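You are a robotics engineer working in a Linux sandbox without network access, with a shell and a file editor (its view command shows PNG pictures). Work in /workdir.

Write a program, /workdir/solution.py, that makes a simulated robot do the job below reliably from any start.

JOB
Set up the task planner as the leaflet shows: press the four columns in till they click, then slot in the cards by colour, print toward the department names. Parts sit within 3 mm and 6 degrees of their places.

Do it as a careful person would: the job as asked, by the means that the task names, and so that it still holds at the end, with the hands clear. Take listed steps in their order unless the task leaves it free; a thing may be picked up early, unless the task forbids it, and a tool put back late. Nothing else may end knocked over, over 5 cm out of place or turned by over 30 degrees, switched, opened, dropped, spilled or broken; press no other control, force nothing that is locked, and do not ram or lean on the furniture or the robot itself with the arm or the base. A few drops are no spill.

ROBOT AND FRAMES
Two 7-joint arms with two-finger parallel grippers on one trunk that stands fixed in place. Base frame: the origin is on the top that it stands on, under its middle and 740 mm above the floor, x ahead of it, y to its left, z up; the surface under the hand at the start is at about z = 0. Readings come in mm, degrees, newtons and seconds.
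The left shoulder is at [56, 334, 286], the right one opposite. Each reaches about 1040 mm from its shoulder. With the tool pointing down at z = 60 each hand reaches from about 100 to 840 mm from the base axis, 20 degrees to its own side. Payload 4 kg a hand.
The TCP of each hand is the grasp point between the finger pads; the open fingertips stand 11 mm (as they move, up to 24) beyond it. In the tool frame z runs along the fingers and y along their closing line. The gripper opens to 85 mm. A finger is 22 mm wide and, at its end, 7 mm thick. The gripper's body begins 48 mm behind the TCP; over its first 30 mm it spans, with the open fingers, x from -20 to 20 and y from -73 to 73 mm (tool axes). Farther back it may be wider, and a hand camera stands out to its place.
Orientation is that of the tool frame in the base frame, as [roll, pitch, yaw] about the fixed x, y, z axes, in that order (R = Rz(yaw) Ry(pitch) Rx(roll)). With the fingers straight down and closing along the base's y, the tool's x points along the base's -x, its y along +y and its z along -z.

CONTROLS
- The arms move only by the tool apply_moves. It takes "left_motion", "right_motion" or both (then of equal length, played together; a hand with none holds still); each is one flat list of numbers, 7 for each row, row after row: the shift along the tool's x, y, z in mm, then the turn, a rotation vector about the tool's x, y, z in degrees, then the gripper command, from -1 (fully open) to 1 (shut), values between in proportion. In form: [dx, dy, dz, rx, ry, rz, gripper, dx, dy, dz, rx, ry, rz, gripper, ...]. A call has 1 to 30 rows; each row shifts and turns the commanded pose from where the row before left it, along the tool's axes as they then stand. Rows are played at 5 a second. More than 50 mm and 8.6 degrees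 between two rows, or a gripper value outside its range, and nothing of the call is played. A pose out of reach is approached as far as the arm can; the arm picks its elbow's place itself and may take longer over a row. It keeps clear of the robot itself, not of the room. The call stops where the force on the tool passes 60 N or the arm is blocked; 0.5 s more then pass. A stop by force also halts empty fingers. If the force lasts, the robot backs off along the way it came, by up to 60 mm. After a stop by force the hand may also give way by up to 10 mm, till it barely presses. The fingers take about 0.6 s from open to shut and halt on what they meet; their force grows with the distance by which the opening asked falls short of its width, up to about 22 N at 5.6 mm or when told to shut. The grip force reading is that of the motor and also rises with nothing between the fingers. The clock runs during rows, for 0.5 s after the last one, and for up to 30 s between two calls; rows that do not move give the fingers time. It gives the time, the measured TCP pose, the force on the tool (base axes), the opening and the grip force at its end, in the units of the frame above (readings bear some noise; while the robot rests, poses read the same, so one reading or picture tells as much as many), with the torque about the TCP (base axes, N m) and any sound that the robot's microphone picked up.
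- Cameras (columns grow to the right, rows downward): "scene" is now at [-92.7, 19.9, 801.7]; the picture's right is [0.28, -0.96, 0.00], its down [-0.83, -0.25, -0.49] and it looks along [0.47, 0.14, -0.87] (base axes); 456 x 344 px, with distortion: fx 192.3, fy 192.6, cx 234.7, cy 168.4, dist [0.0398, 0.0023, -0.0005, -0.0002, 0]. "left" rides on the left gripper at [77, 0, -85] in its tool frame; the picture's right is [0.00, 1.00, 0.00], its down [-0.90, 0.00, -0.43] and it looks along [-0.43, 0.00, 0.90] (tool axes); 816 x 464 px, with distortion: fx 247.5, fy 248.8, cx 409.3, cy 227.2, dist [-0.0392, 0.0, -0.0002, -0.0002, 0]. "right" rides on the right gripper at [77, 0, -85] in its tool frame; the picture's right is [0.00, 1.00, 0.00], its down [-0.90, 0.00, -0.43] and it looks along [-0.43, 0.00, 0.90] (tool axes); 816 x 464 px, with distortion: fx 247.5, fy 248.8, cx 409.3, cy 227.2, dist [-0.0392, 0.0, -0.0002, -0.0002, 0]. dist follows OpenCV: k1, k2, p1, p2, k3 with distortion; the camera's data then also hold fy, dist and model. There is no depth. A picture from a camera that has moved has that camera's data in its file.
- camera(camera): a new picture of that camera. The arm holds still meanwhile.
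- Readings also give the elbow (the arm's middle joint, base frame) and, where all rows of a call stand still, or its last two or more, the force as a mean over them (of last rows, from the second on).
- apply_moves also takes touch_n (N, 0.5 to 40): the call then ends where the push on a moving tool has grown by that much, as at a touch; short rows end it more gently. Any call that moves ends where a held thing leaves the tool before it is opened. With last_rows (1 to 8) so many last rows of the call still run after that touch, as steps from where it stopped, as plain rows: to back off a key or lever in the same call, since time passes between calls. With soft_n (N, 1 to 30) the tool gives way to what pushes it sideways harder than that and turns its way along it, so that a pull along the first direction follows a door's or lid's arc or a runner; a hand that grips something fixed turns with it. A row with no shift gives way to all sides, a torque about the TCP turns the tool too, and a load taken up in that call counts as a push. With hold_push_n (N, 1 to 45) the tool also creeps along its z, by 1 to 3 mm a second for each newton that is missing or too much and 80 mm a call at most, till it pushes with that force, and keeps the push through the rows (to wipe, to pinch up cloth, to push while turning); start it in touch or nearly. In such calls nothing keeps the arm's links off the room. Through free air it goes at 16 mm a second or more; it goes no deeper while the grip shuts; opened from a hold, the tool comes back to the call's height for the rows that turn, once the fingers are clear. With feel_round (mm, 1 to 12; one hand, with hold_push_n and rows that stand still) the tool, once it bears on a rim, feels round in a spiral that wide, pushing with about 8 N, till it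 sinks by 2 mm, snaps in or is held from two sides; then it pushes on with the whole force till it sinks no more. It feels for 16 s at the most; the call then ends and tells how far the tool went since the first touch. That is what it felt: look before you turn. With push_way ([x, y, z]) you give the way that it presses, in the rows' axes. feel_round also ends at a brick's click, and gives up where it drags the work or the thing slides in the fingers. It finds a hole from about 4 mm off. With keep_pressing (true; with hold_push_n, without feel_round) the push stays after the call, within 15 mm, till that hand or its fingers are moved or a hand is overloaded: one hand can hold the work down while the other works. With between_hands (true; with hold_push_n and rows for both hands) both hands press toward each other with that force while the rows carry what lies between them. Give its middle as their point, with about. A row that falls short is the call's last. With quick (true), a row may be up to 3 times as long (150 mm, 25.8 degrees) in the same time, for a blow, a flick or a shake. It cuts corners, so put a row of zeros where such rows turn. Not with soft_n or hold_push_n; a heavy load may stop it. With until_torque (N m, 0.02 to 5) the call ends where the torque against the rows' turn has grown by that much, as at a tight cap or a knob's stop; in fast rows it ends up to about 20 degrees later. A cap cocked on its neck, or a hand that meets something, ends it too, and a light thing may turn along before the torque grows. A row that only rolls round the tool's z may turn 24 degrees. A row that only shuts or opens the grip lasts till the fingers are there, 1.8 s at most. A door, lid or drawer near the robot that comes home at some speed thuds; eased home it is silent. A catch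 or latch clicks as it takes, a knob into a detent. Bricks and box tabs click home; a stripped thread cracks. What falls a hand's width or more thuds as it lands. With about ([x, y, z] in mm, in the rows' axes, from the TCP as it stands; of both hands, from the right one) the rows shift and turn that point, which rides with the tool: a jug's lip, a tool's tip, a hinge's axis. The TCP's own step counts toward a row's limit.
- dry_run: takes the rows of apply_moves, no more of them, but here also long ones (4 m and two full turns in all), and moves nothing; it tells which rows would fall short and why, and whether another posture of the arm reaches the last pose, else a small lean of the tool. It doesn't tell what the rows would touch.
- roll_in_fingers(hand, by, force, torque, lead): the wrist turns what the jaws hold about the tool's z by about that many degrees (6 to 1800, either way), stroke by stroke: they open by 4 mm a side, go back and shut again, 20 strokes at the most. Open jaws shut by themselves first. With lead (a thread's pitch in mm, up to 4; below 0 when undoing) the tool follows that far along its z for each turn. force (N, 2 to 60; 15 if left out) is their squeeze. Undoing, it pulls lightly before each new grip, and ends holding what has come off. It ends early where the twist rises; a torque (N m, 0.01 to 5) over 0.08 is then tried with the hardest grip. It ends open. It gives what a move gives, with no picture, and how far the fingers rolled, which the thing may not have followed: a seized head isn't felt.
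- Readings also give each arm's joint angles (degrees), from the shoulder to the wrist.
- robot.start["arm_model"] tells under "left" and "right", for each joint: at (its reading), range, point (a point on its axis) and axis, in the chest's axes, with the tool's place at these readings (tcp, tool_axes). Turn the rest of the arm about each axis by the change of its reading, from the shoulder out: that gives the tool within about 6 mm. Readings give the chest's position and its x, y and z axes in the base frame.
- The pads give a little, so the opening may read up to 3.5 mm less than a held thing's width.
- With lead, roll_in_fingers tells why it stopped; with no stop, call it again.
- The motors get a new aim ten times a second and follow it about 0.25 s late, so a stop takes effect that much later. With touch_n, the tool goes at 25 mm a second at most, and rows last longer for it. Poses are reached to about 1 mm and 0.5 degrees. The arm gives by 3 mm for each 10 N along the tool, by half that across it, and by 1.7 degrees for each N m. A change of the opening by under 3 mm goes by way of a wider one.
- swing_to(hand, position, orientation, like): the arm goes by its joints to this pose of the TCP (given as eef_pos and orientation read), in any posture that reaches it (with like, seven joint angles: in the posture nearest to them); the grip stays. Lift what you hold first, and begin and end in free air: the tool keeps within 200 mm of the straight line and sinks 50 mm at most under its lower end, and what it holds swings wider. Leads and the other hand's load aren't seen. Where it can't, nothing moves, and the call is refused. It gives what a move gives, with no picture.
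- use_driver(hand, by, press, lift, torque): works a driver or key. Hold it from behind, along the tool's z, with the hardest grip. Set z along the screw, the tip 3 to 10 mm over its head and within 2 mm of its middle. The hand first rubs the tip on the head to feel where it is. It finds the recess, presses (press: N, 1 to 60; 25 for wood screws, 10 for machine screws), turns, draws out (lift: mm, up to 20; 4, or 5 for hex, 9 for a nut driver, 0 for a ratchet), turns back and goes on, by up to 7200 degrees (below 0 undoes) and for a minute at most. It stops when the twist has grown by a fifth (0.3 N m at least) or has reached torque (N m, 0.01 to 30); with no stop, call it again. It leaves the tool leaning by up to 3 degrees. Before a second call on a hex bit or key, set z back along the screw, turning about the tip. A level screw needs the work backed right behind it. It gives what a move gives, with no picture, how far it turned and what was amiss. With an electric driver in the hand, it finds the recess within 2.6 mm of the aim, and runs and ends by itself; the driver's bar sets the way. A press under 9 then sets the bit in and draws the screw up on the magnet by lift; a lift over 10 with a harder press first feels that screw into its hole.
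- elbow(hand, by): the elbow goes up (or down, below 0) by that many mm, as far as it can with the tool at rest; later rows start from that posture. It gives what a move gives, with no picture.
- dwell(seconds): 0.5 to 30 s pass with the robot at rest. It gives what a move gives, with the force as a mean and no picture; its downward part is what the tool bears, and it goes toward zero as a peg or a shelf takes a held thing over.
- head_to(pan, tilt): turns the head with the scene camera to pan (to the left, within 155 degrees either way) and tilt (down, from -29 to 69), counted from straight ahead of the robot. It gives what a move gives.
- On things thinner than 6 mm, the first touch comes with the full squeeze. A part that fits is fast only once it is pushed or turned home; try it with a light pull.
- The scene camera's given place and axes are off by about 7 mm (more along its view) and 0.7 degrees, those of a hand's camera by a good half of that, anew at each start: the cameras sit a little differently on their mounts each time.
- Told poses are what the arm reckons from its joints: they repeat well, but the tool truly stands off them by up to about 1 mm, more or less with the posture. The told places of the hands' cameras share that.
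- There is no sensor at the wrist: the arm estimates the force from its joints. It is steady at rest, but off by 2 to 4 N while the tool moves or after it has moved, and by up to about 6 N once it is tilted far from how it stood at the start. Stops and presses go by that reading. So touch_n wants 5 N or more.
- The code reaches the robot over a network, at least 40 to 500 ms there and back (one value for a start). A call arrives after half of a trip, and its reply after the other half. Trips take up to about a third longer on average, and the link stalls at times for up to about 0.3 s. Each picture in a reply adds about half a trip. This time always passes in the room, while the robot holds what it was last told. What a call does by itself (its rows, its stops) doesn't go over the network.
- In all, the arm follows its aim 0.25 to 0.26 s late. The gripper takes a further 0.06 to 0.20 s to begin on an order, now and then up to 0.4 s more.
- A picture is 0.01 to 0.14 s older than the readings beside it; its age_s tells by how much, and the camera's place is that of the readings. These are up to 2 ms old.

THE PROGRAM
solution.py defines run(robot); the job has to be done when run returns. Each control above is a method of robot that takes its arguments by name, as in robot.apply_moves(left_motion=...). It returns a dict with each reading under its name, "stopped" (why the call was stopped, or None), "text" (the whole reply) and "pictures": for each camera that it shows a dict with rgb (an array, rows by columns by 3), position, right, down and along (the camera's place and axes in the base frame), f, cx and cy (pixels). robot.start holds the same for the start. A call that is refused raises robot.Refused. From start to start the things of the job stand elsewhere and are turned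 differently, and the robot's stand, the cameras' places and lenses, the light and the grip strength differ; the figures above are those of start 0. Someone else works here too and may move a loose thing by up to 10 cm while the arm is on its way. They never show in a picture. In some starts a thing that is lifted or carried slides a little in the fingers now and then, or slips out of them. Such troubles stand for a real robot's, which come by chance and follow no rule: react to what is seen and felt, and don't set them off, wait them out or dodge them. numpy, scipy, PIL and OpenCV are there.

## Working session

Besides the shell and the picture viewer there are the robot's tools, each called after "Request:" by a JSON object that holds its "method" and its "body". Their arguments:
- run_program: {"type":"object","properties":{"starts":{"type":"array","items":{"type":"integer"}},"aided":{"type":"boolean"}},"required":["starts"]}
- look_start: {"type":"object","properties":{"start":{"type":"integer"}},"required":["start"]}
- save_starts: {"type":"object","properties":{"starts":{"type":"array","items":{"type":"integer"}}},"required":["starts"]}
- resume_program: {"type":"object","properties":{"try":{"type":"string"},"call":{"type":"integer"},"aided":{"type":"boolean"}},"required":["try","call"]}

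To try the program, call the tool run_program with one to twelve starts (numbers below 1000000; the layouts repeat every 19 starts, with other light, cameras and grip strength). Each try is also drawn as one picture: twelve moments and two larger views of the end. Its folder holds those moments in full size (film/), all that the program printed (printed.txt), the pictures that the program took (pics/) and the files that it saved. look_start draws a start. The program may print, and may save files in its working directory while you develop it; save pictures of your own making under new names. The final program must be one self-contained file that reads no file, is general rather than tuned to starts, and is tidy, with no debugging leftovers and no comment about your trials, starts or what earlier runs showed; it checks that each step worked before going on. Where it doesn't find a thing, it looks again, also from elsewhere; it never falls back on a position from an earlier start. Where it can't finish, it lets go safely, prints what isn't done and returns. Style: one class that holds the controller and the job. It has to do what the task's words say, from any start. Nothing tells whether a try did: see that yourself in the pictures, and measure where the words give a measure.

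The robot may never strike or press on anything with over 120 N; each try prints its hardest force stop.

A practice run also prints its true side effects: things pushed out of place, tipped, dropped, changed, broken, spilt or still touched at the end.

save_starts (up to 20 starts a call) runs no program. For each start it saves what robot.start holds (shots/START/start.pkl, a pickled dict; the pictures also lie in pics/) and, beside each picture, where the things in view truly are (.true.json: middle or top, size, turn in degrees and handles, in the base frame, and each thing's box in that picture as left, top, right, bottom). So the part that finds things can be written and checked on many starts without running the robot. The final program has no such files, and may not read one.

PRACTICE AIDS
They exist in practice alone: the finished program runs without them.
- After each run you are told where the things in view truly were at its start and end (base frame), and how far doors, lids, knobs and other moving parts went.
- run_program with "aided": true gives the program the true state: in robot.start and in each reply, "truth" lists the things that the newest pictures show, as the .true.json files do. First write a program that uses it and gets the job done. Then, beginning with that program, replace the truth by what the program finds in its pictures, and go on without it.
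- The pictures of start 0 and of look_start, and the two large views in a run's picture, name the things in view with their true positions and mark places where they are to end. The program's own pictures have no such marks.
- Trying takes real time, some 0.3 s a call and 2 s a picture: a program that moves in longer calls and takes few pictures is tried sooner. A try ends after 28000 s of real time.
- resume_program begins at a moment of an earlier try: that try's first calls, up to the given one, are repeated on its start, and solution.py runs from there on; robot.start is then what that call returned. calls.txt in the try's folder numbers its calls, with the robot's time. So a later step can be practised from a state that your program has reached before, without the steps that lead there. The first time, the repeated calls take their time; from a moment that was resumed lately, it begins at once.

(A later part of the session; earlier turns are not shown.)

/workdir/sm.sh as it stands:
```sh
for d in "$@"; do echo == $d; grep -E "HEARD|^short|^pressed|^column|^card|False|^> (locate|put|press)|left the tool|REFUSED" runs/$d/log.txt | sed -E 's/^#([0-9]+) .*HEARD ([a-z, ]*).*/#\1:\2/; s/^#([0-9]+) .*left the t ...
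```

Request:
{"method": "run_program", "body": {"starts": [6,7,8,9,10,11,12,14,16,17,18,5], "aided": true}}

```text
start 6: the program ran to its end; ended at 1301 s after 546 calls; force stops 0; side effects: none; picture: runs/016_start6/film.png
truly, at the start (base frame, mm): planner base middle [393.0, 106.0, 8.0], turned 89.0 degrees; red planner card middle [289.0, -188.0, 36.0], turned -89.0 degrees; yellow planner card middle [224.0, -260.0, 36.0], turned -89.0 degrees; blue planner card middle [353.0, -117.0, 36.0], turned -89.0 degrees; green planner card middle [257.0, -259.0, 36.0], turned -89.0 degrees; red planner card middle [221.0, -120.0, 36.0], turned -89.0 degrees; red planner card middle [322.0, -187.0, 36.0], turned -89.0 degrees; green planner card middle [356.0, -257.0, 36.0], turned -89.0 degrees; yellow planner card middle [254.0, -119.0, 36.0], turned -89.0 degrees; yellow planner card middle [290.0, -258.0, 36.0], turned -89.0 degrees; blue planner card middle [223.0, -190.0, 36.0], turned -89.0 degrees; green planner card middle [355.0, -187.0, 36.0], turned -89.0 degrees; green planner card middle [287.0, -118.0, 36.0], turned -89.0 degrees; blue planner card middle [323.0, -257.0, 36.0], turned -89.0 degrees; yellow planner card middle [256.0, -189.0, 36.0], turned -89.0 degrees; red planner card middle [320.0, -117.0, 36.0], turned -89.0 degrees
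truly, at the end (base frame, mm): planner base middle [393.0, 106.0, 8.0], turned 89.0 degrees; red planner card middle [425.0, 213.0, 44.0], turned 89.0 degrees; yellow planner card middle [424.0, 141.0, 44.0], turned 89.0 degrees; blue planner card middle [337.0, 142.0, 86.0], turned 90.0 degrees; green planner card middle [337.0, 214.0, 86.0], turned 89.0 degrees; red planner card middle [204.0, 100.0, 1.0], turned -32.0 degrees; red planner card middle [365.0, 70.0, 72.0], turned 90.0 degrees; green planner card middle [394.0, 142.0, 58.0], turned 89.0 degrees; yellow planner card middle [336.0, 70.0, 86.0], turned 89.0 degrees; yellow planner card middle [367.0, 214.0, 72.0], turned 89.0 degrees; blue planner card middle [422.0, -3.0, 44.0], turned 89.0 degrees; green planner card middle [366.0, 141.0, 72.0], turned 90.0 degrees; green planner card middle [396.0, 213.0, 58.0], turned 89.0 degrees; blue planner card middle [394.0, 69.0, 58.0], turned 89.0 degrees; yellow planner card middle [393.0, -2.0, 58.0], turned 89.0 degrees; red planner card middle [364.0, -2.0, 72.0], turned 89.0 degrees
Not done: no card in column 1, row 4
real 1222 sim 1301.1 calls 546 {'snap': 5, 'pop': 1, 'thud': 1, 'left the tool': 1, 'insert False': 1, 'short': 19, 'locate_': 3, 'press_at': 4}

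start 7: the program ran to its end; ended at 1039 s after 499 calls; force stops 0; side effects: none; picture: runs/016_start7/film.png
truly, at the start (base frame, mm): planner base middle [315.0, 138.0, 8.0], turned 14.0 degrees; red planner card middle [302.0, -193.0, 36.0], turned -91.0 degrees; yellow planner card middle [235.0, -262.0, 36.0], turned -91.0 degrees; blue planner card middle [369.0, -124.0, 36.0], turned -91.0 degrees; green planner card middle [268.0, -262.0, 36.0], turned -91.0 degrees; red planner card middle [237.0, -122.0, 36.0], turned -91.0 degrees; red planner card middle [335.0, -193.0, 36.0], turned -91.0 degrees; green planner card middle [367.0, -264.0, 36.0], turned -91.0 degrees; yellow planner card middle [270.0, -122.0, 36.0], turned -91.0 degrees; yellow planner card middle [301.0, -263.0, 36.0], turned -91.0 degrees; blue planner card middle [236.0, -192.0, 36.0], turned -91.0 degrees; green planner card middle [368.0, -194.0, 36.0], turned -91.0 degrees; green planner card middle [303.0, -123.0, 36.0], turned -91.0 degrees; blue planner card middle [334.0, -263.0, 36.0], turned -91.0 degrees; yellow planner card middle [269.0, -192.0, 36.0], turned -91.0 degrees; red planner card middle [336.0, -123.0, 36.0], turned -91.0 degrees
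truly, at the end (base frame, mm): planner base middle [315.0, 138.0, 8.0], turned 14.0 degrees; yellow planner card middle [413.0, 192.0, 72.0], turned 14.0 degrees; green planner card middle [344.0, 174.0, 72.0], turned 14.0 degrees; red planner card middle [427.0, 136.0, 44.0], turned 14.0 degrees; green planner card middle [406.0, 220.0, 86.0], turned 14.0 degrees; yellow planner card middle [267.0, 184.0, 86.0], turned 14.0 degrees; blue planner card middle [219.0, 82.0, 44.0], turned 14.0 degrees; green planner card middle [351.0, 145.0, 58.0], turned 14.0 degrees; green planner card middle [420.0, 163.0, 58.0], turned 14.0 degrees; blue planner card middle [336.0, 202.0, 86.0], turned 14.0 degrees; slotted column middle [417.0, 177.0, 50.0], turned 14.0 degrees; slotted column middle [207.0, 125.0, 50.0], turned 14.0 degrees; slotted column middle [347.0, 160.0, 50.0], turned 14.0 degrees; slotted column middle [277.0, 142.0, 50.0], turned 14.0 degrees; planner leaflet middle [602.0, 1.0, 133.0], turned -93.0 degrees; yellow plug middle [244.0, -536.0, 6.0], turned 0.0 degrees
The planner is set up.
real 973 sim 1038.4 calls 499 {'snap': 5, 'pop': 1, 'short': 19, 'locate_': 1, 'press_at': 4}

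start 8: the program ran to its end; ended at 1161 s after 542 calls; force stops 0; side effects: none; picture: runs/016_start8/film.png
truly, at the start (base frame, mm): planner base middle [292.0, 123.0, 8.0], turned 108.0 degrees; red planner card middle [308.0, -167.0, 36.0], turned -88.0 degrees; yellow planner card middle [244.0, -239.0, 36.0], turned -88.0 degrees; blue planner card middle [372.0, -95.0, 36.0], turned -88.0 degrees; green planner card middle [277.0, -238.0, 36.0], turned -88.0 degrees; red planner card middle [240.0, -99.0, 36.0], turned -88.0 degrees; red planner card middle [341.0, -166.0, 36.0], turned -88.0 degrees; green planner card middle [376.0, -235.0, 36.0], turned -88.0 degrees; yellow planner card middle [273.0, -98.0, 36.0], turned -88.0 degrees; yellow planner card middle [310.0, -237.0, 36.0], turned -88.0 degrees; blue planner card middle [242.0, -169.0, 36.0], turned -88.0 degrees; green planner card middle [374.0, -165.0, 36.0], turned -88.0 degrees; green planner card middle [306.0, -97.0, 36.0], turned -88.0 degrees; blue planner card middle [343.0, -236.0, 36.0], turned -88.0 degrees; yellow planner card middle [275.0, -168.0, 36.0], turned -88.0 degrees; red planner card middle [339.0, -96.0, 36.0], turned -88.0 degrees
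truly, at the end (base frame, mm): planner base middle [292.0, 123.0, 8.0], turned 108.0 degrees; red planner card middle [277.0, 81.0, 72.0], turned 108.0 degrees; yellow planner card middle [326.0, 20.0, 58.0], turned 108.0 degrees; blue planner card middle [227.0, 140.0, 86.0], turned 108.0 degrees; green planner card middle [254.0, 149.0, 72.0], turned 108.0 degrees; red planner card middle [287.0, 235.0, 44.0], turned 108.0 degrees; red planner card middle [299.0, 11.0, 72.0], turned 108.0 degrees; green planner card middle [282.0, 158.0, 58.0], turned 108.0 degrees; yellow planner card middle [232.0, 218.0, 72.0], turned 108.0 degrees; yellow planner card middle [310.0, 166.0, 44.0], turned 108.0 degrees; blue planner card middle [304.0, 90.0, 58.0], turned 108.0 degrees; green planner card middle [204.0, 208.0, 86.0], turned 108.0 degrees; green planner card middle [259.0, 226.0, 58.0], turned 108.0 degrees; blue planner card middle [354.0, 29.0, 44.0], turned 108.0 degrees; yellow planner card middle [249.0, 72.0, 86.0], turned 108.0 degrees; red planner card middle [271.0, 3.0, 86.0], turned 108.0 degrees
The planner is set up.
real 1073 sim 1161.1 calls 542 {'snap': 6, 'pop': 2, 'sight False': 2, 'short': 20, 'locate_': 2, 'press_at': 4}

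start 9: the program ran to its end; ended at 1207 s after 509 calls; force stops 0; side effects: none; picture: runs/016_start9/film.png
truly, at the start (base frame, mm): planner base middle [288.0, 133.0, 8.0], turned 85.0 degrees; red planner card middle [298.0, -167.0, 36.0], turned -88.0 degrees; yellow planner card middle [235.0, -239.0, 36.0], turned -88.0 degrees; blue planner card middle [361.0, -94.0, 36.0], turned -88.0 degrees; green planner card middle [268.0, -238.0, 36.0], turned -88.0 degrees; red planner card middle [229.0, -100.0, 36.0], turned -88.0 degrees; red planner card middle [331.0, -165.0, 36.0], turned -88.0 degrees; green planner card middle [367.0, -234.0, 36.0], turned -88.0 degrees; yellow planner card middle [262.0, -98.0, 36.0], turned -88.0 degrees; yellow planner card middle [301.0, -237.0, 36.0], turned -88.0 degrees; blue planner card middle [232.0, -169.0, 36.0], turned -88.0 degrees; green planner card middle [364.0, -164.0, 36.0], turned -88.0 degrees; green planner card middle [295.0, -97.0, 36.0], turned -88.0 degrees; blue planner card middle [334.0, -235.0, 36.0], turned -88.0 degrees; yellow planner card middle [265.0, -168.0, 36.0], turned -88.0 degrees; red planner card middle [328.0, -95.0, 36.0], turned -88.0 degrees
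truly, at the end (base frame, mm): planner base middle [288.0, 132.0, 8.0], turned 85.0 degrees; red planner card middle [257.0, 99.0, 72.0], turned 85.0 degrees; yellow planner card middle [279.0, 25.0, 58.0], turned 85.0 degrees; blue planner card middle [286.0, 96.0, 58.0], turned 85.0 degrees; green planner card middle [293.0, 168.0, 58.0], turned 85.0 degrees; red planner card middle [328.0, 238.0, 44.0], turned 84.0 degrees; red planner card middle [251.0, 27.0, 72.0], turned 85.0 degrees; green planner card middle [263.0, 171.0, 72.0], turned 85.0 degrees; yellow planner card middle [321.0, 166.0, 44.0], turned 85.0 degrees; yellow planner card middle [270.0, 242.0, 72.0], turned 85.0 degrees; blue planner card middle [308.0, 22.0, 44.0], turned 85.0 degrees; green planner card middle [241.0, 246.0, 86.0], turned 85.0 degrees; green planner card middle [299.0, 240.0, 58.0], turned 85.0 degrees; blue planner card middle [234.0, 174.0, 86.0], turned 85.0 degrees; yellow planner card middle [228.0, 102.0, 86.0], turned 86.0 degrees; red planner card middle [222.0, 30.0, 86.0], turned 85.0 degrees
The planner is set up.
real 1086 sim 1206.5 calls 509 {'snap': 6, 'pop': 2, 'left the tool': 1, 'short': 19, 'locate_': 1, 'press_at': 4}

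start 10: the program ran to its end; ended at 1085 s after 523 calls; force stops 0; side effects: none; picture: runs/016_start10/film.png
truly, at the start (base frame, mm): planner base middle [320.0, 203.0, 8.0], turned -85.0 degrees; red planner card middle [265.0, -75.0, 36.0], turned -90.0 degrees; yellow planner card middle [199.0, -145.0, 36.0], turned -90.0 degrees; blue planner card middle [331.0, -5.0, 36.0], turned -90.0 degrees; green planner card middle [232.0, -145.0, 36.0], turned -90.0 degrees; red planner card middle [199.0, -5.0, 36.0], turned -90.0 degrees; red planner card middle [298.0, -75.0, 36.0], turned -90.0 degrees; green planner card middle [331.0, -145.0, 36.0], turned -90.0 degrees; yellow planner card middle [232.0, -5.0, 36.0], turned -90.0 degrees; yellow planner card middle [265.0, -145.0, 36.0], turned -90.0 degrees; blue planner card middle [199.0, -75.0, 36.0], turned -90.0 degrees; green planner card middle [331.0, -75.0, 36.0], turned -90.0 degrees; green planner card middle [265.0, -5.0, 36.0], turned -90.0 degrees; blue planner card middle [298.0, -145.0, 36.0], turned -90.0 degrees; yellow planner card middle [232.0, -75.0, 36.0], turned -90.0 degrees; red planner card middle [298.0, -5.0, 36.0], turned -90.0 degrees
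truly, at the end (base frame, mm): planner base middle [320.0, 204.0, 8.0], turned -85.0 degrees; red planner card middle [337.0, 314.0, 72.0], turned -85.0 degrees; yellow planner card middle [358.0, 99.0, 72.0], turned -84.0 degrees; blue planner card middle [280.0, 309.0, 44.0], turned -85.0 degrees; green planner card middle [322.0, 168.0, 58.0], turned -85.0 degrees; red planner card middle [300.0, 93.0, 44.0], turned -84.0 degrees; red planner card middle [366.0, 316.0, 86.0], turned -85.0 degrees; green planner card middle [351.0, 170.0, 72.0], turned -85.0 degrees; yellow planner card middle [373.0, 244.0, 86.0], turned -85.0 degrees; yellow planner card middle [293.0, 165.0, 44.0], turned -85.0 degrees; blue planner card middle [380.0, 173.0, 86.0], turned -84.0 degrees; green planner card middle [386.0, 101.0, 86.0], turned -84.0 degrees; green planner card middle [329.0, 96.0, 58.0], turned -84.0 degrees; blue planner card middle [315.0, 240.0, 58.0], turned -85.0 degrees; yellow planner card middle [309.0, 311.0, 58.0], turned -85.0 degrees; red planner card middle [344.0, 242.0, 72.0], turned -85.0 degrees
The planner is set up.
real 1011 sim 1085.3 calls 523 {'snap': 6, 'pop': 2, 'short': 19, 'locate_': 1, 'press_at': 4}

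start 11: the program ran to its end; ended at 479 s after 186 calls; force stops 0; side effects: none; picture: runs/016_start11/film.png
truly, at the start (base frame, mm): planner base middle [364.0, 123.0, 8.0], turned -85.0 degrees; red planner card middle [307.0, -171.0, 36.0], turned -84.0 degrees; yellow planner card middle [249.0, -247.0, 36.0], turned -84.0 degrees; blue planner card middle [366.0, -94.0, 36.0], turned -84.0 degrees; green planner card middle [282.0, -244.0, 36.0], turned -84.0 degrees; red planner card middle [234.0, -108.0, 36.0], turned -84.0 degrees; red planner card middle [340.0, -167.0, 36.0], turned -84.0 degrees; green planner card middle [380.0, -233.0, 36.0], turned -84.0 degrees; yellow planner card middle [267.0, -104.0, 36.0], turned -84.0 degrees; yellow planner card middle [314.0, -240.0, 36.0], turned -84.0 degrees; blue planner card middle [242.0, -177.0, 36.0], turned -84.0 degrees; green planner card middle [373.0, -164.0, 36.0], turned -84.0 degrees; green planner card middle [300.0, -101.0, 36.0], turned -84.0 degrees; blue planner card middle [347.0, -237.0, 36.0], turned -84.0 degrees; yellow planner card middle [274.0, -174.0, 36.0], turned -84.0 degrees; red planner card middle [333.0, -98.0, 36.0], turned -84.0 degrees
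truly, at the end (base frame, mm): planner base middle [364.0, 123.0, 8.0], turned -85.0 degrees; red planner card middle [307.0, -171.0, 36.0], turned -84.0 degrees; yellow planner card middle [249.0, -247.0, 36.0], turned -84.0 degrees; blue planner card middle [366.0, -94.0, 36.0], turned -84.0 degrees; green planner card middle [282.0, -244.0, 36.0], turned -84.0 degrees; red planner card middle [234.0, -108.0, 36.0], turned -84.0 degrees; red planner card middle [340.0, -167.0, 36.0], turned -84.0 degrees; green planner card middle [380.0, -233.0, 36.0], turned -84.0 degrees; yellow planner card middle [267.0, -104.0, 36.0], turned -84.0 degrees; yellow planner card middle [314.0, -240.0, 36.0], turned -84.0 degrees; blue planner card middle [242.0, -177.0, 36.0], turned -84.0 degrees; green planner card middle [373.0, -164.0, 36.0], turned -84.0 degrees; green planner card middle [300.0, -101.0, 36.0], turned -84.0 degrees; blue planner card middle [347.0, -237.0, 36.0], turned -84.0 degrees; yellow planner card middle [274.0, -174.0, 36.0], turned -84.0 degrees; red planner card middle [333.0, -98.0, 36.0], turned -84.0 degrees
Stopped: base not found
Not done: no column in pocket 4; not every column was heard to click; no card in column 1, row 4; no card in column 2, row 4; no card in column 3, row 4; no card in column 4, row 4; no card in column 1, row 3; no card in column 2, row 3; no card in column 3, row 3; no card in column 4, row 3; no card in column 1, row 2; no card in column 2, row 2; no card in column 3, row 2; no card in column 4, row 2; no card in column 1, row 1; no card in column 3, row 1; no card in column 4, row 1
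real 573 sim 478.8 calls 186 {'snap': 3, 'pop': 1, 'short': 3, 'locate_': 2, 'REFUSED': 1}

start 12: the program ran to its end; ended at 1265 s after 530 calls; force stops 0; side effects: none; picture: runs/016_start12/film.png
truly, at the start (base frame, mm): planner base middle [327.0, 54.0, 8.0], turned -94.0 degrees; red planner card middle [315.0, -225.0, 36.0], turned -90.0 degrees; yellow planner card middle [249.0, -295.0, 36.0], turned -90.0 degrees; blue planner card middle [381.0, -155.0, 36.0], turned -90.0 degrees; green planner card middle [282.0, -295.0, 36.0], turned -90.0 degrees; red planner card middle [249.0, -155.0, 36.0], turned -90.0 degrees; red planner card middle [348.0, -225.0, 36.0], turned -90.0 degrees; green planner card middle [381.0, -295.0, 36.0], turned -90.0 degrees; yellow planner card middle [282.0, -155.0, 36.0], turned -90.0 degrees; yellow planner card middle [315.0, -295.0, 36.0], turned -90.0 degrees; blue planner card middle [249.0, -225.0, 36.0], turned -90.0 degrees; green planner card middle [381.0, -225.0, 36.0], turned -90.0 degrees; green planner card middle [315.0, -155.0, 36.0], turned -90.0 degrees; blue planner card middle [348.0, -295.0, 36.0], turned -90.0 degrees; yellow planner card middle [282.0, -225.0, 36.0], turned -90.0 degrees; red planner card middle [348.0, -155.0, 36.0], turned -90.0 degrees
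truly, at the end (base frame, mm): planner base middle [327.0, 54.0, 8.0], turned -94.0 degrees; red planner card middle [358.0, 88.0, 72.0], turned -94.0 degrees; yellow planner card middle [295.0, 20.0, 44.0], turned -94.0 degrees; blue planner card middle [329.0, 90.0, 58.0], turned -94.0 degrees; green planner card middle [352.0, 16.0, 72.0], turned -93.0 degrees; red planner card middle [289.0, -52.0, 44.0], turned -94.0 degrees; red planner card middle [363.0, 160.0, 72.0], turned -94.0 degrees; green planner card middle [319.0, -53.0, 58.0], turned -94.0 degrees; yellow planner card middle [348.0, -55.0, 72.0], turned -94.0 degrees; yellow planner card middle [334.0, 161.0, 58.0], turned -94.0 degrees; blue planner card middle [381.0, 14.0, 86.0], turned -94.0 degrees; green planner card middle [324.0, 18.0, 58.0], turned -94.0 degrees; green planner card middle [376.0, -58.0, 86.0], turned -95.0 degrees; blue planner card middle [305.0, 164.0, 44.0], turned -94.0 degrees; yellow planner card middle [386.0, 86.0, 86.0], turned -94.0 degrees; red planner card middle [392.0, 158.0, 86.0], turned -94.0 degrees
The planner is set up.
real 1115 sim 1265.2 calls 530 {'snap': 6, 'pop': 2, 'left the tool': 1, 'sight False': 2, 'pick False': 1, 'short': 19, 'locate_': 2, 'press_at': 4}

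start 14: the program ran to its end; ended at 1448 s after 617 calls; force stops 0; side effects: none; picture: runs/016_start14/film.png
truly, at the start (base frame, mm): planner base middle [359.0, 123.0, 8.0], turned -82.0 degrees; red planner card middle [298.0, -189.0, 36.0], turned -87.0 degrees; yellow planner card middle [236.0, -263.0, 36.0], turned -87.0 degrees; blue planner card middle [361.0, -116.0, 36.0], turned -87.0 degrees; green planner card middle [269.0, -261.0, 36.0], turned -87.0 degrees; red planner card middle [229.0, -123.0, 36.0], turned -87.0 degrees; red planner card middle [331.0, -188.0, 36.0], turned -87.0 degrees; green planner card middle [368.0, -256.0, 36.0], turned -87.0 degrees; yellow planner card middle [262.0, -121.0, 36.0], turned -87.0 degrees; yellow planner card middle [302.0, -259.0, 36.0], turned -87.0 degrees; blue planner card middle [232.0, -193.0, 36.0], turned -87.0 degrees; green planner card middle [364.0, -186.0, 36.0], turned -87.0 degrees; green planner card middle [295.0, -120.0, 36.0], turned -87.0 degrees; blue planner card middle [335.0, -258.0, 36.0], turned -87.0 degrees; yellow planner card middle [265.0, -191.0, 36.0], turned -87.0 degrees; red planner card middle [328.0, -118.0, 36.0], turned -87.0 degrees
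truly, at the end (base frame, mm): planner base middle [360.0, 123.0, 8.0], turned -82.0 degrees; red planner card middle [344.0, 13.0, 44.0], turned -82.0 degrees; yellow planner card middle [334.0, 84.0, 44.0], turned -82.0 degrees; blue planner card middle [314.0, 226.0, 44.0], turned -82.0 degrees; green planner card middle [363.0, 87.0, 58.0], turned -82.0 degrees; red planner card middle [401.0, 238.0, 86.0], turned -82.0 degrees; red planner card middle [382.0, 163.0, 72.0], turned -82.0 degrees; green planner card middle [392.0, 91.0, 72.0], turned -83.0 degrees; yellow planner card middle [402.0, 20.0, 72.0], turned -82.0 degrees; yellow planner card middle [411.0, 167.0, 86.0], turned -82.0 degrees; blue planner card middle [354.0, 159.0, 58.0], turned -82.0 degrees; green planner card middle [431.0, 24.0, 86.0], turned -82.0 degrees; green planner card middle [373.0, 16.0, 58.0], turned -82.0 degrees; blue planner card middle [421.0, 96.0, 86.0], turned -82.0 degrees; yellow planner card middle [343.0, 230.0, 58.0], turned -82.0 degrees; red planner card middle [372.0, 234.0, 72.0], turned -82.0 degrees
The planner is set up.
real 1351 sim 1447.7 calls 617 {'snap': 5, 'pop': 1, 'left the tool': 1, 'short': 19, 'locate_': 3, 'press_at': 4}

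start 16: the program ran to its end; ended at 388 s after 90 calls; force stops 0; side effects: none; picture: runs/016_start16/film.png
truly, at the start (base frame, mm): planner base middle [331.0, 114.0, 8.0], turned -8.0 degrees; red planner card middle [299.0, -176.0, 36.0], turned -88.0 degrees; yellow planner card middle [235.0, -248.0, 36.0], turned -88.0 degrees; blue planner card middle [363.0, -105.0, 36.0], turned -88.0 degrees; green planner card middle [268.0, -247.0, 36.0], turned -88.0 degrees; red planner card middle [231.0, -108.0, 36.0], turned -88.0 degrees; red planner card middle [332.0, -175.0, 36.0], turned -88.0 degrees; green planner card middle [367.0, -244.0, 36.0], turned -88.0 degrees; yellow planner card middle [264.0, -107.0, 36.0], turned -88.0 degrees; yellow planner card middle [301.0, -246.0, 36.0], turned -88.0 degrees; blue planner card middle [233.0, -178.0, 36.0], turned -88.0 degrees; green planner card middle [365.0, -175.0, 36.0], turned -88.0 degrees; green planner card middle [297.0, -106.0, 36.0], turned -88.0 degrees; blue planner card middle [334.0, -245.0, 36.0], turned -88.0 degrees; yellow planner card middle [266.0, -177.0, 36.0], turned -88.0 degrees; red planner card middle [330.0, -105.0, 36.0], turned -88.0 degrees
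truly, at the end (base frame, mm): planner base middle [331.0, 114.0, 8.0], turned -8.0 degrees; red planner card middle [299.0, -176.0, 36.0], turned -88.0 degrees; yellow planner card middle [235.0, -248.0, 36.0], turned -88.0 degrees; blue planner card middle [363.0, -105.0, 36.0], turned -88.0 degrees; green planner card middle [268.0, -247.0, 36.0], turned -88.0 degrees; red planner card middle [231.0, -108.0, 36.0], turned -88.0 degrees; red planner card middle [332.0, -175.0, 36.0], turned -88.0 degrees; green planner card middle [367.0, -244.0, 36.0], turned -88.0 degrees; yellow planner card middle [264.0, -107.0, 36.0], turned -88.0 degrees; yellow planner card middle [301.0, -246.0, 36.0], turned -88.0 degrees; blue planner card middle [233.0, -178.0, 36.0], turned -88.0 degrees; green planner card middle [365.0, -175.0, 36.0], turned -88.0 degrees; green planner card middle [297.0, -106.0, 36.0], turned -88.0 degrees; blue planner card middle [334.0, -245.0, 36.0], turned -88.0 degrees; yellow planner card middle [266.0, -177.0, 36.0], turned -88.0 degrees; red planner card middle [330.0, -105.0, 36.0], turned -88.0 degrees
Stopped: four columns not found
Not done: no column in pocket 1; no column in pocket 2; no column in pocket 3; no column in pocket 4; no card in column 1, row 4; no card in column 2, row 4; no card in column 3, row 4; no card in column 4, row 4; no card in column 1, row 3; no card in column 2, row 3; no card in column 3, row 3; no card in column 4, row 3; no card in column 1, row 2; no card in column 2, row 2; no card in column 3, row 2; no card in column 4, row 2; no card in column 1, row 1; no card in column 3, row 1; no card in column 4, row 1
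real 554 sim 388.3 calls 90 {'locate_': 1}

start 17: the program did not end by itself; ended at 107 s after 44 calls; force stops 0; side effects: none; picture: runs/016_start17/film.png
truly, at the start (base frame, mm): planner base middle [273.0, 115.0, 8.0], turned 160.0 degrees; red planner card middle [303.0, -176.0, 36.0], turned -84.0 degrees; yellow planner card middle [245.0, -253.0, 36.0], turned -84.0 degrees; blue planner card middle [360.0, -99.0, 36.0], turned -84.0 degrees; green planner card middle [277.0, -249.0, 36.0], turned -84.0 degrees; red planner card middle [229.0, -113.0, 36.0], turned -84.0 degrees; red planner card middle [335.0, -172.0, 36.0], turned -84.0 degrees; green planner card middle [376.0, -238.0, 36.0], turned -84.0 degrees; yellow planner card middle [262.0, -110.0, 36.0], turned -84.0 degrees; yellow planner card middle [310.0, -245.0, 36.0], turned -84.0 degrees; blue planner card middle [237.0, -183.0, 36.0], turned -84.0 degrees; green planner card middle [368.0, -169.0, 36.0], turned -84.0 degrees; green planner card middle [295.0, -106.0, 36.0], turned -84.0 degrees; blue planner card middle [343.0, -242.0, 36.0], turned -84.0 degrees; yellow planner card middle [270.0, -179.0, 36.0], turned -84.0 degrees; red planner card middle [328.0, -103.0, 36.0], turned -84.0 degrees
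truly, at the end (base frame, mm): planner base middle [273.0, 115.0, 8.0], turned 160.0 degrees; red planner card middle [303.0, -176.0, 36.0], turned -84.0 degrees; yellow planner card middle [245.0, -253.0, 36.0], turned -84.0 degrees; blue planner card middle [360.0, -99.0, 36.0], turned -84.0 degrees; green planner card middle [277.0, -249.0, 36.0], turned -84.0 degrees; red planner card middle [229.0, -113.0, 36.0], turned -84.0 degrees; red planner card middle [335.0, -172.0, 36.0], turned -84.0 degrees; green planner card middle [376.0, -238.0, 36.0], turned -84.0 degrees; yellow planner card middle [262.0, -110.0, 36.0], turned -84.0 degrees; yellow planner card middle [310.0, -245.0, 36.0], turned -84.0 degrees; blue planner card middle [237.0, -183.0, 36.0], turned -84.0 degrees; green planner card middle [368.0, -169.0, 36.0], turned -84.0 degrees; green planner card middle [295.0, -106.0, 36.0], turned -84.0 degrees; blue planner card middle [343.0, -242.0, 36.0], turned -84.0 degrees; yellow planner card middle [270.0, -179.0, 36.0], turned -84.0 degrees; red planner card middle [328.0, -103.0, 36.0], turned -84.0 degrees

start 18: the program ran to its end; ended at 352 s after 147 calls; force stops 0; side effects: none; picture: runs/016_start18/film.png
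truly, at the start (base frame, mm): planner base middle [378.0, 128.0, 8.0], turned -90.0 degrees; red planner card middle [305.0, -160.0, 36.0], turned -91.0 degrees; yellow planner card middle [238.0, -229.0, 36.0], turned -91.0 degrees; blue planner card middle [372.0, -90.0, 36.0], turned -91.0 degrees; green planner card middle [271.0, -229.0, 36.0], turned -91.0 degrees; red planner card middle [240.0, -89.0, 36.0], turned -91.0 degrees; red planner card middle [338.0, -160.0, 36.0], turned -91.0 degrees; green planner card middle [370.0, -230.0, 36.0], turned -91.0 degrees; yellow planner card middle [273.0, -89.0, 36.0], turned -91.0 degrees; yellow planner card middle [304.0, -230.0, 36.0], turned -91.0 degrees; blue planner card middle [239.0, -159.0, 36.0], turned -91.0 degrees; green planner card middle [371.0, -160.0, 36.0], turned -91.0 degrees; green planner card middle [306.0, -90.0, 36.0], turned -91.0 degrees; blue planner card middle [337.0, -230.0, 36.0], turned -91.0 degrees; yellow planner card middle [272.0, -159.0, 36.0], turned -91.0 degrees; red planner card middle [339.0, -90.0, 36.0], turned -91.0 degrees
truly, at the end (base frame, mm): planner base middle [378.0, 128.0, 8.0], turned -90.0 degrees; red planner card middle [305.0, -160.0, 36.0], turned -91.0 degrees; yellow planner card middle [238.0, -229.0, 36.0], turned -91.0 degrees; blue planner card middle [372.0, -90.0, 36.0], turned -91.0 degrees; green planner card middle [271.0, -229.0, 36.0], turned -91.0 degrees; red planner card middle [240.0, -89.0, 36.0], turned -91.0 degrees; red planner card middle [338.0, -160.0, 36.0], turned -91.0 degrees; green planner card middle [370.0, -230.0, 36.0], turned -91.0 degrees; yellow planner card middle [273.0, -89.0, 36.0], turned -91.0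 degrees; yellow planner card middle [304.0, -230.0, 36.0], turned -91.0 degrees; blue planner card middle [239.0, -159.0, 36.0], turned -91.0 degrees; green planner card middle [371.0, -160.0, 36.0], turned -91.0 degrees; green planner card middle [306.0, -90.0, 36.0], turned -91.0 degrees; blue planner card middle [337.0, -230.0, 36.0], turned -91.0 degrees; yellow planner card middle [272.0, -159.0, 36.0], turned -91.0 degrees; red planner card middle [339.0, -90.0, 36.0], turned -91.0 degrees
Stopped: no way to grip a column and reach its pocket
Not done: no column in pocket 2; not every column was heard to click; no card in column 1, row 4; no card in column 2, row 4; no card in column 3, row 4; no card in column 4, row 4; no card in column 1, row 3; no card in column 2, row 3; no card in column 3, row 3; no card in column 4, row 3; no card in column 1, row 2; no card in column 2, row 2; no card in column 3, row 2; no card in column 4, row 2; no card in column 1, row 1; no card in column 3, row 1; no card in column 4, row 1
real 457 sim 351.8 calls 147 {'snap': 4, 'pop': 2, 'insert False': 1, 'short': 3, 'locate_': 3}

start 5: the program did not end by itself; ended at 129 s after 50 calls; force stops 0; side effects: none; picture: runs/016_start5/film.png
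truly, at the start (base frame, mm): planner base middle [348.0, 168.0, 8.0], turned -96.0 degrees; red planner card middle [251.0, -118.0, 36.0], turned -84.0 degrees; yellow planner card middle [193.0, -194.0, 36.0], turned -84.0 degrees; blue planner card middle [310.0, -42.0, 36.0], turned -84.0 degrees; green planner card middle [225.0, -191.0, 36.0], turned -84.0 degrees; red planner card middle [179.0, -55.0, 36.0], turned -84.0 degrees; red planner card middle [284.0, -115.0, 36.0], turned -84.0 degrees; green planner card middle [324.0, -181.0, 36.0], turned -84.0 degrees; yellow planner card middle [212.0, -52.0, 36.0], turned -84.0 degrees; yellow planner card middle [258.0, -188.0, 36.0], turned -84.0 degrees; blue planner card middle [186.0, -125.0, 36.0], turned -84.0 degrees; green planner card middle [317.0, -112.0, 36.0], turned -84.0 degrees; green planner card middle [244.0, -48.0, 36.0], turned -84.0 degrees; blue planner card middle [291.0, -184.0, 36.0], turned -84.0 degrees; yellow planner card middle [219.0, -121.0, 36.0], turned -84.0 degrees; red planner card middle [277.0, -45.0, 36.0], turned -84.0 degrees
truly, at the end (base frame, mm): planner base middle [348.0, 168.0, 8.0], turned -96.0 degrees; red planner card middle [251.0, -118.0, 36.0], turned -84.0 degrees; yellow planner card middle [193.0, -194.0, 36.0], turned -84.0 degrees; blue planner card middle [310.0, -42.0, 36.0], turned -84.0 degrees; green planner card middle [225.0, -191.0, 36.0], turned -84.0 degrees; red planner card middle [179.0, -55.0, 36.0], turned -84.0 degrees; red planner card middle [284.0, -115.0, 36.0], turned -84.0 degrees; green planner card middle [324.0, -181.0, 36.0], turned -84.0 degrees; yellow planner card middle [212.0, -52.0, 36.0], turned -84.0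 degrees; yellow planner card middle [258.0, -188.0, 36.0], turned -84.0 degrees; blue planner card middle [186.0, -125.0, 36.0], turned -84.0 degrees; green planner card middle [317.0, -112.0, 36.0], turned -84.0 degrees; green planner card middle [244.0, -48.0, 36.0], turned -84.0 degrees; blue planner card middle [291.0, -184.0, 36.0], turned -84.0 degrees; yellow planner card middle [219.0, -121.0, 36.0], turned -84.0 degrees; red planner card middle [277.0, -45.0, 36.0], turned -84.0 degrees
```

```bash
cd /workdir; for s in 17 5; do ls runs/016_start$s; cat runs/016_start$s/printed.txt; tail -3 runs/016_start$s/calls.txt | cut -c1-300; done; free -m; dmesg 2>/dev/null | tail -5; cat /sys/fs/cgroup/memory.max /sys/fs/cgroup/memory.events 2>/dev/null; sh sm.sh 016_start6 016_start8 016_start11 016_start12 016_start14 016_start18
```

```text
calls.txt
film
film.png
pics
printed.txt
solution.py
42 105.7 s swing_to
43 106.9 s apply_moves
44 107.1 s camera
calls.txt
film
film.png
pics
printed.txt
solution.py
48 127.0 s swing_to
49 128.2 s apply_moves
50 128.4 s camera
               total        used        free      shared  buff/cache   available
Mem:            3987         350        3451          13         410        3637
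Swap:              0           0           0
== 016_start6
locate_cards | column 1 t10. #70:snap s0.4 | column  #92:snap s-0.5 | column 2 #114:snap s-0.1 | column 3 s2.4 #138:pop press_at p-1.1T press_at p-1.1T press_at #162:snap p-1.2T press_at #170:snap p-1.4T | c03 #182:thud insert False put_back locate_planner locate_cards card (0, 3) None None | c13 s29.4 s17.9 p-0.5T | c23 s17.9 p-1.3T | c33 s17.6 p-1.2T | c02 s18.2 p-0.7T | c12 s17.8 p-0.4T | c22 s19.0 p-1.1T | c32 s17.8 p-1.1T | c01 s18.6 p-0.5T | c11 s18.2 p-1.0T | c21 s17.7 p-0.7T | c31 s18.2 p-0.5T | c0 s18.4 p-1.2T | c2 s18.8 p-0.6T | c3 s18.3 p-0.8T put_back 
== 016_start8
locate_cards | column 3 t25. #68:snap s0.9 | column 2 #90:snap s-0.1 #91:pop | column 1 t10. #112:snap s3.5 #113:pop | column  #133:snap s-1.0 press_at #142:snap p-1.6T press_at #150:snap p-1.7T press_at p-1.7T press_at p-1.2T | c03 s17.4 p-1.0T | c13 s17.9 p-1.0T | c23 s18.2 p-1.2T | c33 t10. s17.6 p-1.4T | c02 s18.7 p-1.0T | c12 s17.9 p-1.0T | c22 s18.1 p-1.0T | c32 t10. s33.5 s18.4 p-0.4T | c01 s17.8 p-0.9T | c11 s17.6 p-0.9T | c21 s18.2 p-1.0T | c31 t10. sight False sight False locate_cards | c31 t-5. s18.4 p-1.1T | c0 s17.9 p-0.5T | c2 s17.7 p-0.8T | c3 t-5. s18.0 p-1.0T put_back 
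== 016_start11
locate_cards | column 1 t30. #70:snap s0.9 | column  #92:snap s0.2 #93:pop | column 2 #115:snap s-1.0 | column 3 t25. locate_planner find_base False find_base False find_base False find_base False find_base False find_base False find_base False find_base False find_base False find_base False find_base False find_base False find_base False put_back R 
== 016_start12
locate_cards | column 2 t30. #66:snap s0.8 | column 1 #88:snap s0.2 #89:pop | column 3 t-5. #111:snap s-1.2 | column  sight False sight False locate_columns | column  #147:snap s-0.1 #148:pop press_at #157:snap p-1.9T press_at #165:snap p-0.9T press_at p-1.4T press_at p-1.8T | c03 s17.8 p-1.1T | c13 s17.7 p-1.2T | c23 s18.1 p-1.4T | c33 s17.4 p-1.3T | c02 s17.5 p-0.8T | c12 s17.6 p-1.0T | c22 s17.8 p-0.8T | c32 #344:LOST pick False s18.1 p-0.7T | c01 s17.4 p-1.0T | c11 s18.1 p-0.9T | c21 s17.4 p-1.0T | c31 t-10. s17.7 p-1.3T | c0 t-5. s17.6 p-1.0T | c2 s18.3 p-0.9T | c3 s18.1 p-1.4T put_back 
== 016_start14
locate_cards locate_cards locate_cards | column  #174:snap s-0.8 | column 1 t15. #198:snap s0.3 | column 2 #220:snap s-0.4 #221:pop | column 3 t20. #245:snap s-0.0 press_at #249:LOST p-1.6T press_at #263:snap p-1.7T press_at p-1.2T press_at p-1.5T | c03 s17.5 p-0.8T | c13 s18.3 p-0.9T | c23 s18.2 p-0.9T | c33 s18.1 p-1.2T | c02 s17.7 p-0.6T | c12 s17.7 p-0.8T | c22 s17.3 p-0.6T | c32 s17.8 p-0.4T | c01 s18.2 p-0.7T | c11 s17.0 p-0.8T | c21 s18.4 p-0.6T | c31 s17.8 p-0.4T | c0 s17.3 p-0.7T | c2 s18.1 p-0.8T | c3 s18.0 p-1.0T put_back 
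== 016_start18
locate_cards | column 2 t30. #70:snap s0.9 | column 1 #91:snap insert False put_back locate_planner locate_columns find_columns False [390.7 160.3 7.3 -0. -0.7 -90.9] [421. 356.4 5.5 -0. -0.2 -90.3] | column 3 t5. #121:snap s-0.7 #122:pop | column  #144:snap s0.1 #145:pop put_back 
```

```bash
cd /workdir && cat lg.sh; grep -n "#17[3-9]\|#18[0-5]" runs/016_start6/log.txt | head -3; awk '/^#172 /,/^#186 /' runs/016_start6/log.txt | cut -c1-220; echo; awk '/^#80 /,/^#104 /' runs/016_start18/log.txt | cut -c1-220
```

```text
sed -n "$2p" runs/$1/log.txt | sed 's/STOP stopped in row \([0-9]*\).*/STOP\1/; s/  */ /g; s/\[ /[/g; s/-0\. /0. /g' | grep -v 'camera $' | cut -c1-150
391:#173 apply 1  t 390.10 [369.1 212.8 158.8] F [ 1.8  1.6 -0.6] o 17.90   
392:#174 swing 0  t 397.50 [ 219.2 -120.1  158.7] F [ 2.  -0.4  0.4] o 17.90 J [ 63  32 -12  93   8  56  12]  
393:#175 apply 4  t 399.00 [ 219.4 -120.4  106.7] F [ 0.6 -0.6  1.9] o 17.90   
#172 apply 4  t 389.20 [369.1 212.8 142.3] F [0.9 0.  0.5] o 17.90   
#173 apply 1  t 390.10 [369.1 212.8 158.8] F [ 1.8  1.6 -0.6] o 17.90   
#174 swing 0  t 397.50 [ 219.2 -120.1  158.7] F [ 2.  -0.4  0.4] o 17.90 J [ 63  32 -12  93   8  56  12]  
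#175 apply 4  t 399.00 [ 219.4 -120.4  106.7] F [ 0.6 -0.6  1.9] o 17.90   
#176 camera 
   fit red 0.69 [ 0.   0.9  0.   0.  -0.   0.1]
< sight True
#177 apply 4  t 401.10 [ 220.9 -120.3   95.8] F [1.7 0.7 2.3] o 17.90   
#178 apply 7 8 t 403.20 [ 220.5 -119.4   70.1] F [ 0.2 -1.   2.6] o 17.90   
#179 apply 4  t 405.20 [ 221.1 -120.6   70.2] F [0.4 1.2 0.6] o 2.10   
#180 apply 7  t 407.30 [ 220.8 -120.4  120.3] F [ 1.4 -0.1  0.7] o 2.10   
< pick True
#181 apply 4  t 408.80 [ 220.2 -119.5  198.3] F [ 2.1 -1.  -0.5] o 2.10   
#182 swing 0  t 413.80 [172.1  67.3 264.4] F [ 1.6 -1.3 -0.1] o 0.00 J [ 65   0  -1 115   0  65 -56] HEARD thud STOP stopped (left hand): the held thing left the tool; the commanded pose is now the measured one
#183 swing 0  t 418.40 [336.7  -3.2 198.5] F [2.  0.  0.2] o 0.00 J [  70   24   28   99  -13   60 -127]  
#184 apply 2  t 419.50 [336.5  -3.2 198.6] F [1.6 0.2 0.4] o 0.00   
< insert False
> put_back
> locate_planner
#185 swing 0  t 424.90 [376.2 104.4 257.9] F [2.  0.8 0.5] o 0.00 J [ 28  14 -10 100   2  66 -38]  
#186 apply 2  t 426.10 [376.1 104.4 258.1] F [2.  0.8 0.1] o 0.00   

#80 camera 
   fit grey 0.86 [-0.4  0.1  0.5  0.2 -0.1  0.1]
< sight True
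#81 apply 3  t 189.80 [432.7 533.2 114.1] F [ 0.8 -0.6 -0.9] o 72.80   
#82 apply 2  t 190.70 [432.5 533.  112.9] F [ 0.8 -0.5 -1. ] o 72.80   
#83 apply 12 8 t 193.70 [431.4 532.8  68.4] F [ 1.6 -0.1  0.3] o 72.80   
#84 apply 4  t 195.30 [432.2 532.8  68.6] F [2.2 0.2 0.5] o 56.00   
#85 apply 7  t 197.40 [432.4 532.9 118.7] F [ 1.5 -0.9 -1.9] o 56.00   
< pick True
#86 apply 4  t 198.80 [432.3 532.2 202.7] F [ 1.8 -0.4 -1.2] o 56.00   
#87 swing 0  t 205.20 [311.2 464.  264.4] F [ 1.5 -1.3 -1.3] o 56.00 J [-37   0  -9 115   0  65  16]  
#88 swing 0  t 211.50 [399.6 163.3 198.3] F [ 1.2 -0.7 -2.2] o 56.00 J [-15  28 -58 107  27  61 126]  
#89 apply 2  t 212.50 [399.7 163.6 198.4] F [ 1.2 -0.7 -2.3] o 56.00   
#90 camera 
   fit grey 0.87 [-0.3  0.5 -0.4  0.3 -0.1 -0. ]
   fit grey 0.59 [-0.1 -0.2  3.9  1.7  0.   0. ]
   fit grey 0.61 [-0.1 -0.3 -4.9 -2.7 -0.1 -0. ]
   fit grey 0.85 [-0.3  0.4  6.4  0.2 -0.1 -0. ]
   fit grey 0.59 [-0.1  0.4 10.6  1.5 -0.1  0. ]
   fit grey 0.62 [-0.1 -1.   2.  -2.7 -0.1 -0. ]
   fit grey 0.28 [ 1.5  1.  -1.1 -2.7  0.3  0.2]
   fit grey 0.26 [ 1.8 -4.5 -0.3 -7.7  0.5  0.2]
   fit grey 0.29 [ 0.1 -4.3  1.  -4.8 -0.  -0. ]
< look_holding [  0.4   8.9  63.8 179.9  -0.3 -90. ]
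   fit planner 0.97 [-0.4  0.6 -0.1 -0.   0.1  0. ]
#91 apply 23 8 t 219.30 [398.8 164.5 101.3] F [-0.5 -0.7  7.4] o 0.00  HEARD snap STOP stopped in row 23 (left hand): the force on the tool changed by as much as was asked; the commanded pose now l
#92 apply 4  t 220.70 [398.6 164.8 110.7] F [ 2.  -0.5  0.4] o 0.00   
< insert False
> put_back
> locate_planner
#93 apply 2  t 221.70 [399.  165.2 156.6] F [ 1.2 -0.8 -0.5] o 0.00   
#94 swing 0  t 230.40 [386.4 128.1 257.7] F [ 0.5 -1.4  0.1] o 0.00 J [ 23  14 -10 100   3  66 -34]  
#95 apply 2  t 231.40 [386.4 128.2 257.6] F [ 0.7 -1.4  0.1] o 0.00   
#96 camera 
   fit planner 0.83 [-0.2 -0.1  0.1 -0.   0.1 -0.1]
< find_base True
> locate_columns
#97 swing 0  t 235.80 [359.7 477.3 258.3] F [ 1.3 -0.8  0. ] o 0.00 J [-34   7  -8 108   1  65  25]  
#98 apply 2  t 236.80 [359.9 477.1 258.2] F [ 1.4 -0.6 -0.1] o 0.00   
#99 camera 
   fit grey 0.91 [-1.9  0.8  3.3 -0.  -0.7 -0.9]
   fit grey 0.89 [-0.   0.1  1.5 -0.  -0.2 -0.1]
< find_columns False [390.7 160.3   7.3  -0.   -0.7 -90.9] [421.  356.4   5.5  -0.   -0.2 -90.3]
#100 swing 0  t 244.80 [322.7 514.4 258.2] F [ 1.  -1.2 -0.4] o 0.00 J [ -43    5   -8  110    1   64 -103]  
#101 apply 2  t 245.80 [322.7 514.4 258.2] F [ 1.  -1.  -0.6] o 0.00   
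#102 camera 
   fit grey 0.87 [ 0.2  0.1  1.3  0.  -0.3 -0. ]
   fit grey 0.91 [-1.9  0.8  3.3 -0.  -0.7 -0.9]
   fit grey 0.96 [ 0.7  0.7  0.4  1.5 -2.4  0.9]
< find_columns True [421.  356.2   5.3   0.   -0.3 -90.2] [390.7 160.3   7.3  -0.   -0.7 -90.9] [ 243.5  535.4    4.4    1.5   -2.4 -118.3]
column 3 [ 243.5  535.4    4.4    1.5   -2.4 -118.3] [  -0.     7.3   63.3 -180.     5.   -90. ]
#103 apply 4  t 255.50 [322.7 514.4 258.2] F [ 1.1 -1.4 -0.9] o 72.00   
#104 swing 0  t 257.40 [248.9 536.2 157. ] F [0.6 0.  0.3] o 72.00 J [-59  11  -5 128  -8  44 -91]  
```

```bash
cd /workdir && cat dev/off.py; awk '/^#124 /,/^#140 /' runs/016_start11/log.txt | cut -c1-220
```

```text
"""offline helpers"""
import pickle, numpy as np, cv2, time, glob, json, sys
from types import SimpleNamespace as NS
np.set_printoptions(suppress=True,precision=2,linewidth=200)
def load():
    g={}; exec(compile(''.join(open(f).read() for f in sorted(glob.glob('/workdir/src/[a-y]_*.py'))),'sol','exec'),g); return NS(**g)
S=load()
class Fake:
    def __init__(s,start): s.start=start
    def camera(s,camera): return {'pictures':{'left':s.pic}}
def job(i):
    st=pickle.load(open(f'/workdir/shots/{i%19}/start.pkl','rb')); return S.PlannerJob(Fake(st))
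def view(j,l):
    j.robot.pic=l['pic']; j.reading=dict(j.reading,left_opening=l['opening'],left_eef_pos=np.array(l['pos'],float),left_orientation=l['ori']); v=j.look(); v.tag=l.get('tag'); v.rgb=l['pic']['rgb']; return v
def data(i):
    d=pickle.load(open(f'/workdir/data/s{i}.pkl','rb')); j=job(i); return j,[view(j,l) for l in d['log']],d['truth']
def xyyaw(T): return np.r_[T[:3,3],S.bearing(T[:,0])]
def spy(j,name,out):
    f=getattr(j,name)
    def g(*a,**k): r=f(*a,**k); out.append(r); return r
    setattr(j,name,g)
def draw(j,v,things,sc=2,key='grey',reach=1.5):
    g=v.images[key]; g=(255*(g.clip(0,255)/255)**.6) if key=='grey' else (g*4+100).clip(0,255)
    im=cv2.cvtColor(g.astype(np.uint8),cv2.COLOR_GRAY2BGR); im[...,2]=np.where(v.free<.95,np.minimum(im[...,2].astype(int)+50,255),im[...,2])
    im=cv2.resize(im,None,fx=sc,fy=sc,interpolation=cv2.INTER_CUBIC)
    for t in things:
        m=j.match_edges(v,t,reach)
        for u in j.pixels(v,t.pose,t.edges[j.visible(v,t,t.edges[:,:3]),:3]): cv2.circle(im,tuple(np.round((u+.5)*sc-.5).astype(int).tolist()),1,(255,0,0),-1)
        for u in j.pixels(v,t.pose,m.points): cv2.circle(im,tuple(np.round((u+.5)*sc-.5).astype(int).tolist()),1,(0,255,0),-1)
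    return im[::-1,::-1].copy()
import re,os
def run_dir(n): return sorted(glob.glob(f'/workdir/runs/{int(n):03d}_*'))[0] if str(n).isdigit() else '/workdir/runs/'+n
class Run:
    """recorded try: views by call number"""
    def __init__(s,n):
        s.d=run_dir(n); s.start,s.rec=pickle.load(open(s.d+'/rec.pkl','rb')); s.log=open(s.d+'/log.txt').read().split('\n'); s.j=S.PlannerJob(Fake(s.start))
        s.cams=[i+1 for i,r in enumerate(s.rec) if r[0]=='camera']
        m=[l for l in s.log if l.startswith('< calibrate True')]
        if m:
            a=[np.array(x.split(),float) for x in re.findall(r'\[([^\]]*)\]',m[-1])]; s.j.mount=S.CAMERA_MOUNT@S.pose(a[0][:3],a[0][3:])
            s.j.planner=NS(pose=S.pose(a[1][:3],a[1][3:]),boxes=list(S.BASE_BOXES),edges=S.base_edges(),colour='grey')
        m=[l for l in s.log if l.startswith('< find_leaflet True')]
        if m: a=np.array(re.findall(r'\[([^\]]*)\]',m[-1])[0].split(),float); s.j.leaflet=NS(pose=S.pose(a[:3],a[3:]),boxes=[S.LEAFLET_BOX])
    def png(s,n): return sorted((f for f in glob.glob(f'{s.d}/pics/*.png') if '/000_' not in f),key=lambda f:int(os.path.basename(f).split('_')[0]))[s.cams.index(n)-len(s.cams)]
    def view(s,n):
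        cam=s.rec[n-1][1]['camera']; p=dict(s.rec[n-1][2]['pictures'][cam]); p['rgb']=cv2.imread(s.png(n))[...,::-1].copy()
        s.j.reading=[r[2] for r in s.rec[:n] if isinstance(r[2],dict) and 'left_eef_pos' in r[2]][-1]; s.j.robot.pic=p; v=s.j.look(); v.rgb=p['rgb']; v.n=n; return v
    def line(s,n): return next(i for i,l in enumerate(s.log) if l.startswith(f'#{n} '))
    def cams_between(s,a,b): return [n for n in s.cams if a<s.line(n)<b]
    def find(s,t): return [i for i,l in enumerate(s.log) if l.startswith(t)]
#124 camera 
   fit grey 0.80 [ 0.5  0.2  0.3  0.1 -0.4 -0.3]
< sight True
#125 apply 3  t 292.10 [211.3 475.2 114.4] F [ 1.  -0.8  1.9] o 72.80   
#126 apply 2  t 293.30 [211.2 475.1 113.4] F [ 1.3 -0.9  2.3] o 72.80   
#127 apply 12 8 t 296.50 [210.8 475.4  68.3] F [-0.2 -0.3  1.8] o 72.80   
#128 apply 4  t 298.20 [211.1 475.5  68.6] F [-0.5  0.9  1.9] o 56.00   
#129 apply 7  t 300.40 [211.1 475.  118.5] F [1.1 1.1 0. ] o 56.00   
< pick True
#130 apply 4  t 302.00 [210.8 474.7 202.4] F [1.5 0.8 0.7] o 56.00   
#131 swing 0  t 306.90 [388.8  16.7 196.9] F [ 0.9 -2.5 -0.7] o 56.00 J [ 50  20 -12 110  39  46  87]  
#132 apply 2  t 308.00 [388.9  17.  196.7] F [ 0.9 -2.7 -0.9] o 56.00   
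#133 camera 
   fit grey 0.57 [ 0.1 -0.   0.4  0.1  0.  -0. ]
   fit grey 0.57 [ 0.1 -5.3  0.7 -4.9  0.  -0. ]
   fit grey 0.60 [ 0.1  5.2  0.3  4.9  0.1 -0.1]
   fit grey 0.35 [ 0.1 -0.5  0.7 -0.9  0.1 -0. ]
   fit grey 0.21 [ 0.1  0.   3.5  3.7 -0.   0.1]
   fit grey 0.30 [-0.2  1.3 -2.7 -2.7  0.  -0.1]
   fit grey 0.35 [ 0.  -0.4  4.4 -0.6  0.   0.1]
   fit grey 0.19 [ 0.1 -2.9  3.7  2.5  0.   0. ]
   fit grey 0.29 [0.1 3.7 3.6 2.5 0.1 0. ]
< look_holding [  -0.2    0.8   61.5 -179.9   25.1  -89.9]
   fit planner 0.69 [ 0.2 -1.1  0.2 -0.  -0.1 -0. ]
#134 apply 23 8 t 315.00 [386.8  16.9  96.3] F [ 0.6 -1.2  0.1] o 56.00   
#135 camera 
   fit grey 0.63 [-0.1 -0.1  0.6  0.2  0.1  0. ]
   fit grey 0.63 [-0.1 -5.3  0.9 -4.8  0.1  0. ]
   fit grey 0.63 [-0.1  5.2  0.7  5.2  0.1 -0. ]
   fit grey 0.31 [-0.1 -0.5  0.9 -0.3  0.2 -0.1]
   fit grey 0.18 [-0.  -0.4  4.6  3.6 -0.   0.1]
   fit grey 0.28 [ 0.9 -3.  -2.3 -4.9  0.3  0.3]
   fit grey 0.21 [-0.1 -3.1 -1.4 -4.4 -0.  -0. ]
   fit grey 0.19 [ 0.1 -1.8  4.1  3.7 -0.   0.1]
   fit grey 0.19 [0.6 1.5 0.7 1.  0.  0.1]
< look_holding [  -0.2    1.1   60.9 -179.8   24.9  -89.9]
   fit planner 0.36 [ 0.6  0.2  0.5  0.   0.1 -0.5]
> locate_planner
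#136 apply 4  t 318.10 [386.4  17.4 196.5] F [ 2.4  0.4 -0.2] o 56.00   
#137 swing 0  t 325.40 [373.  123.7 258.2] F [ 1.6 -0.3 -0.8] o 56.00 J [ 27  13  -8 102   2  66 -35]  
#138 apply 2  t 326.50 [373.  123.7 258.3] F [ 1.5 -0.2 -0.8] o 56.00   
#139 camera 
< find_base False
#140 swing 0  t 333.90 [336.1 161.1 257.8] F [2.8 0.  0.5] o 56.00 J [  99   14   83  112  -15   67 -148]  
```

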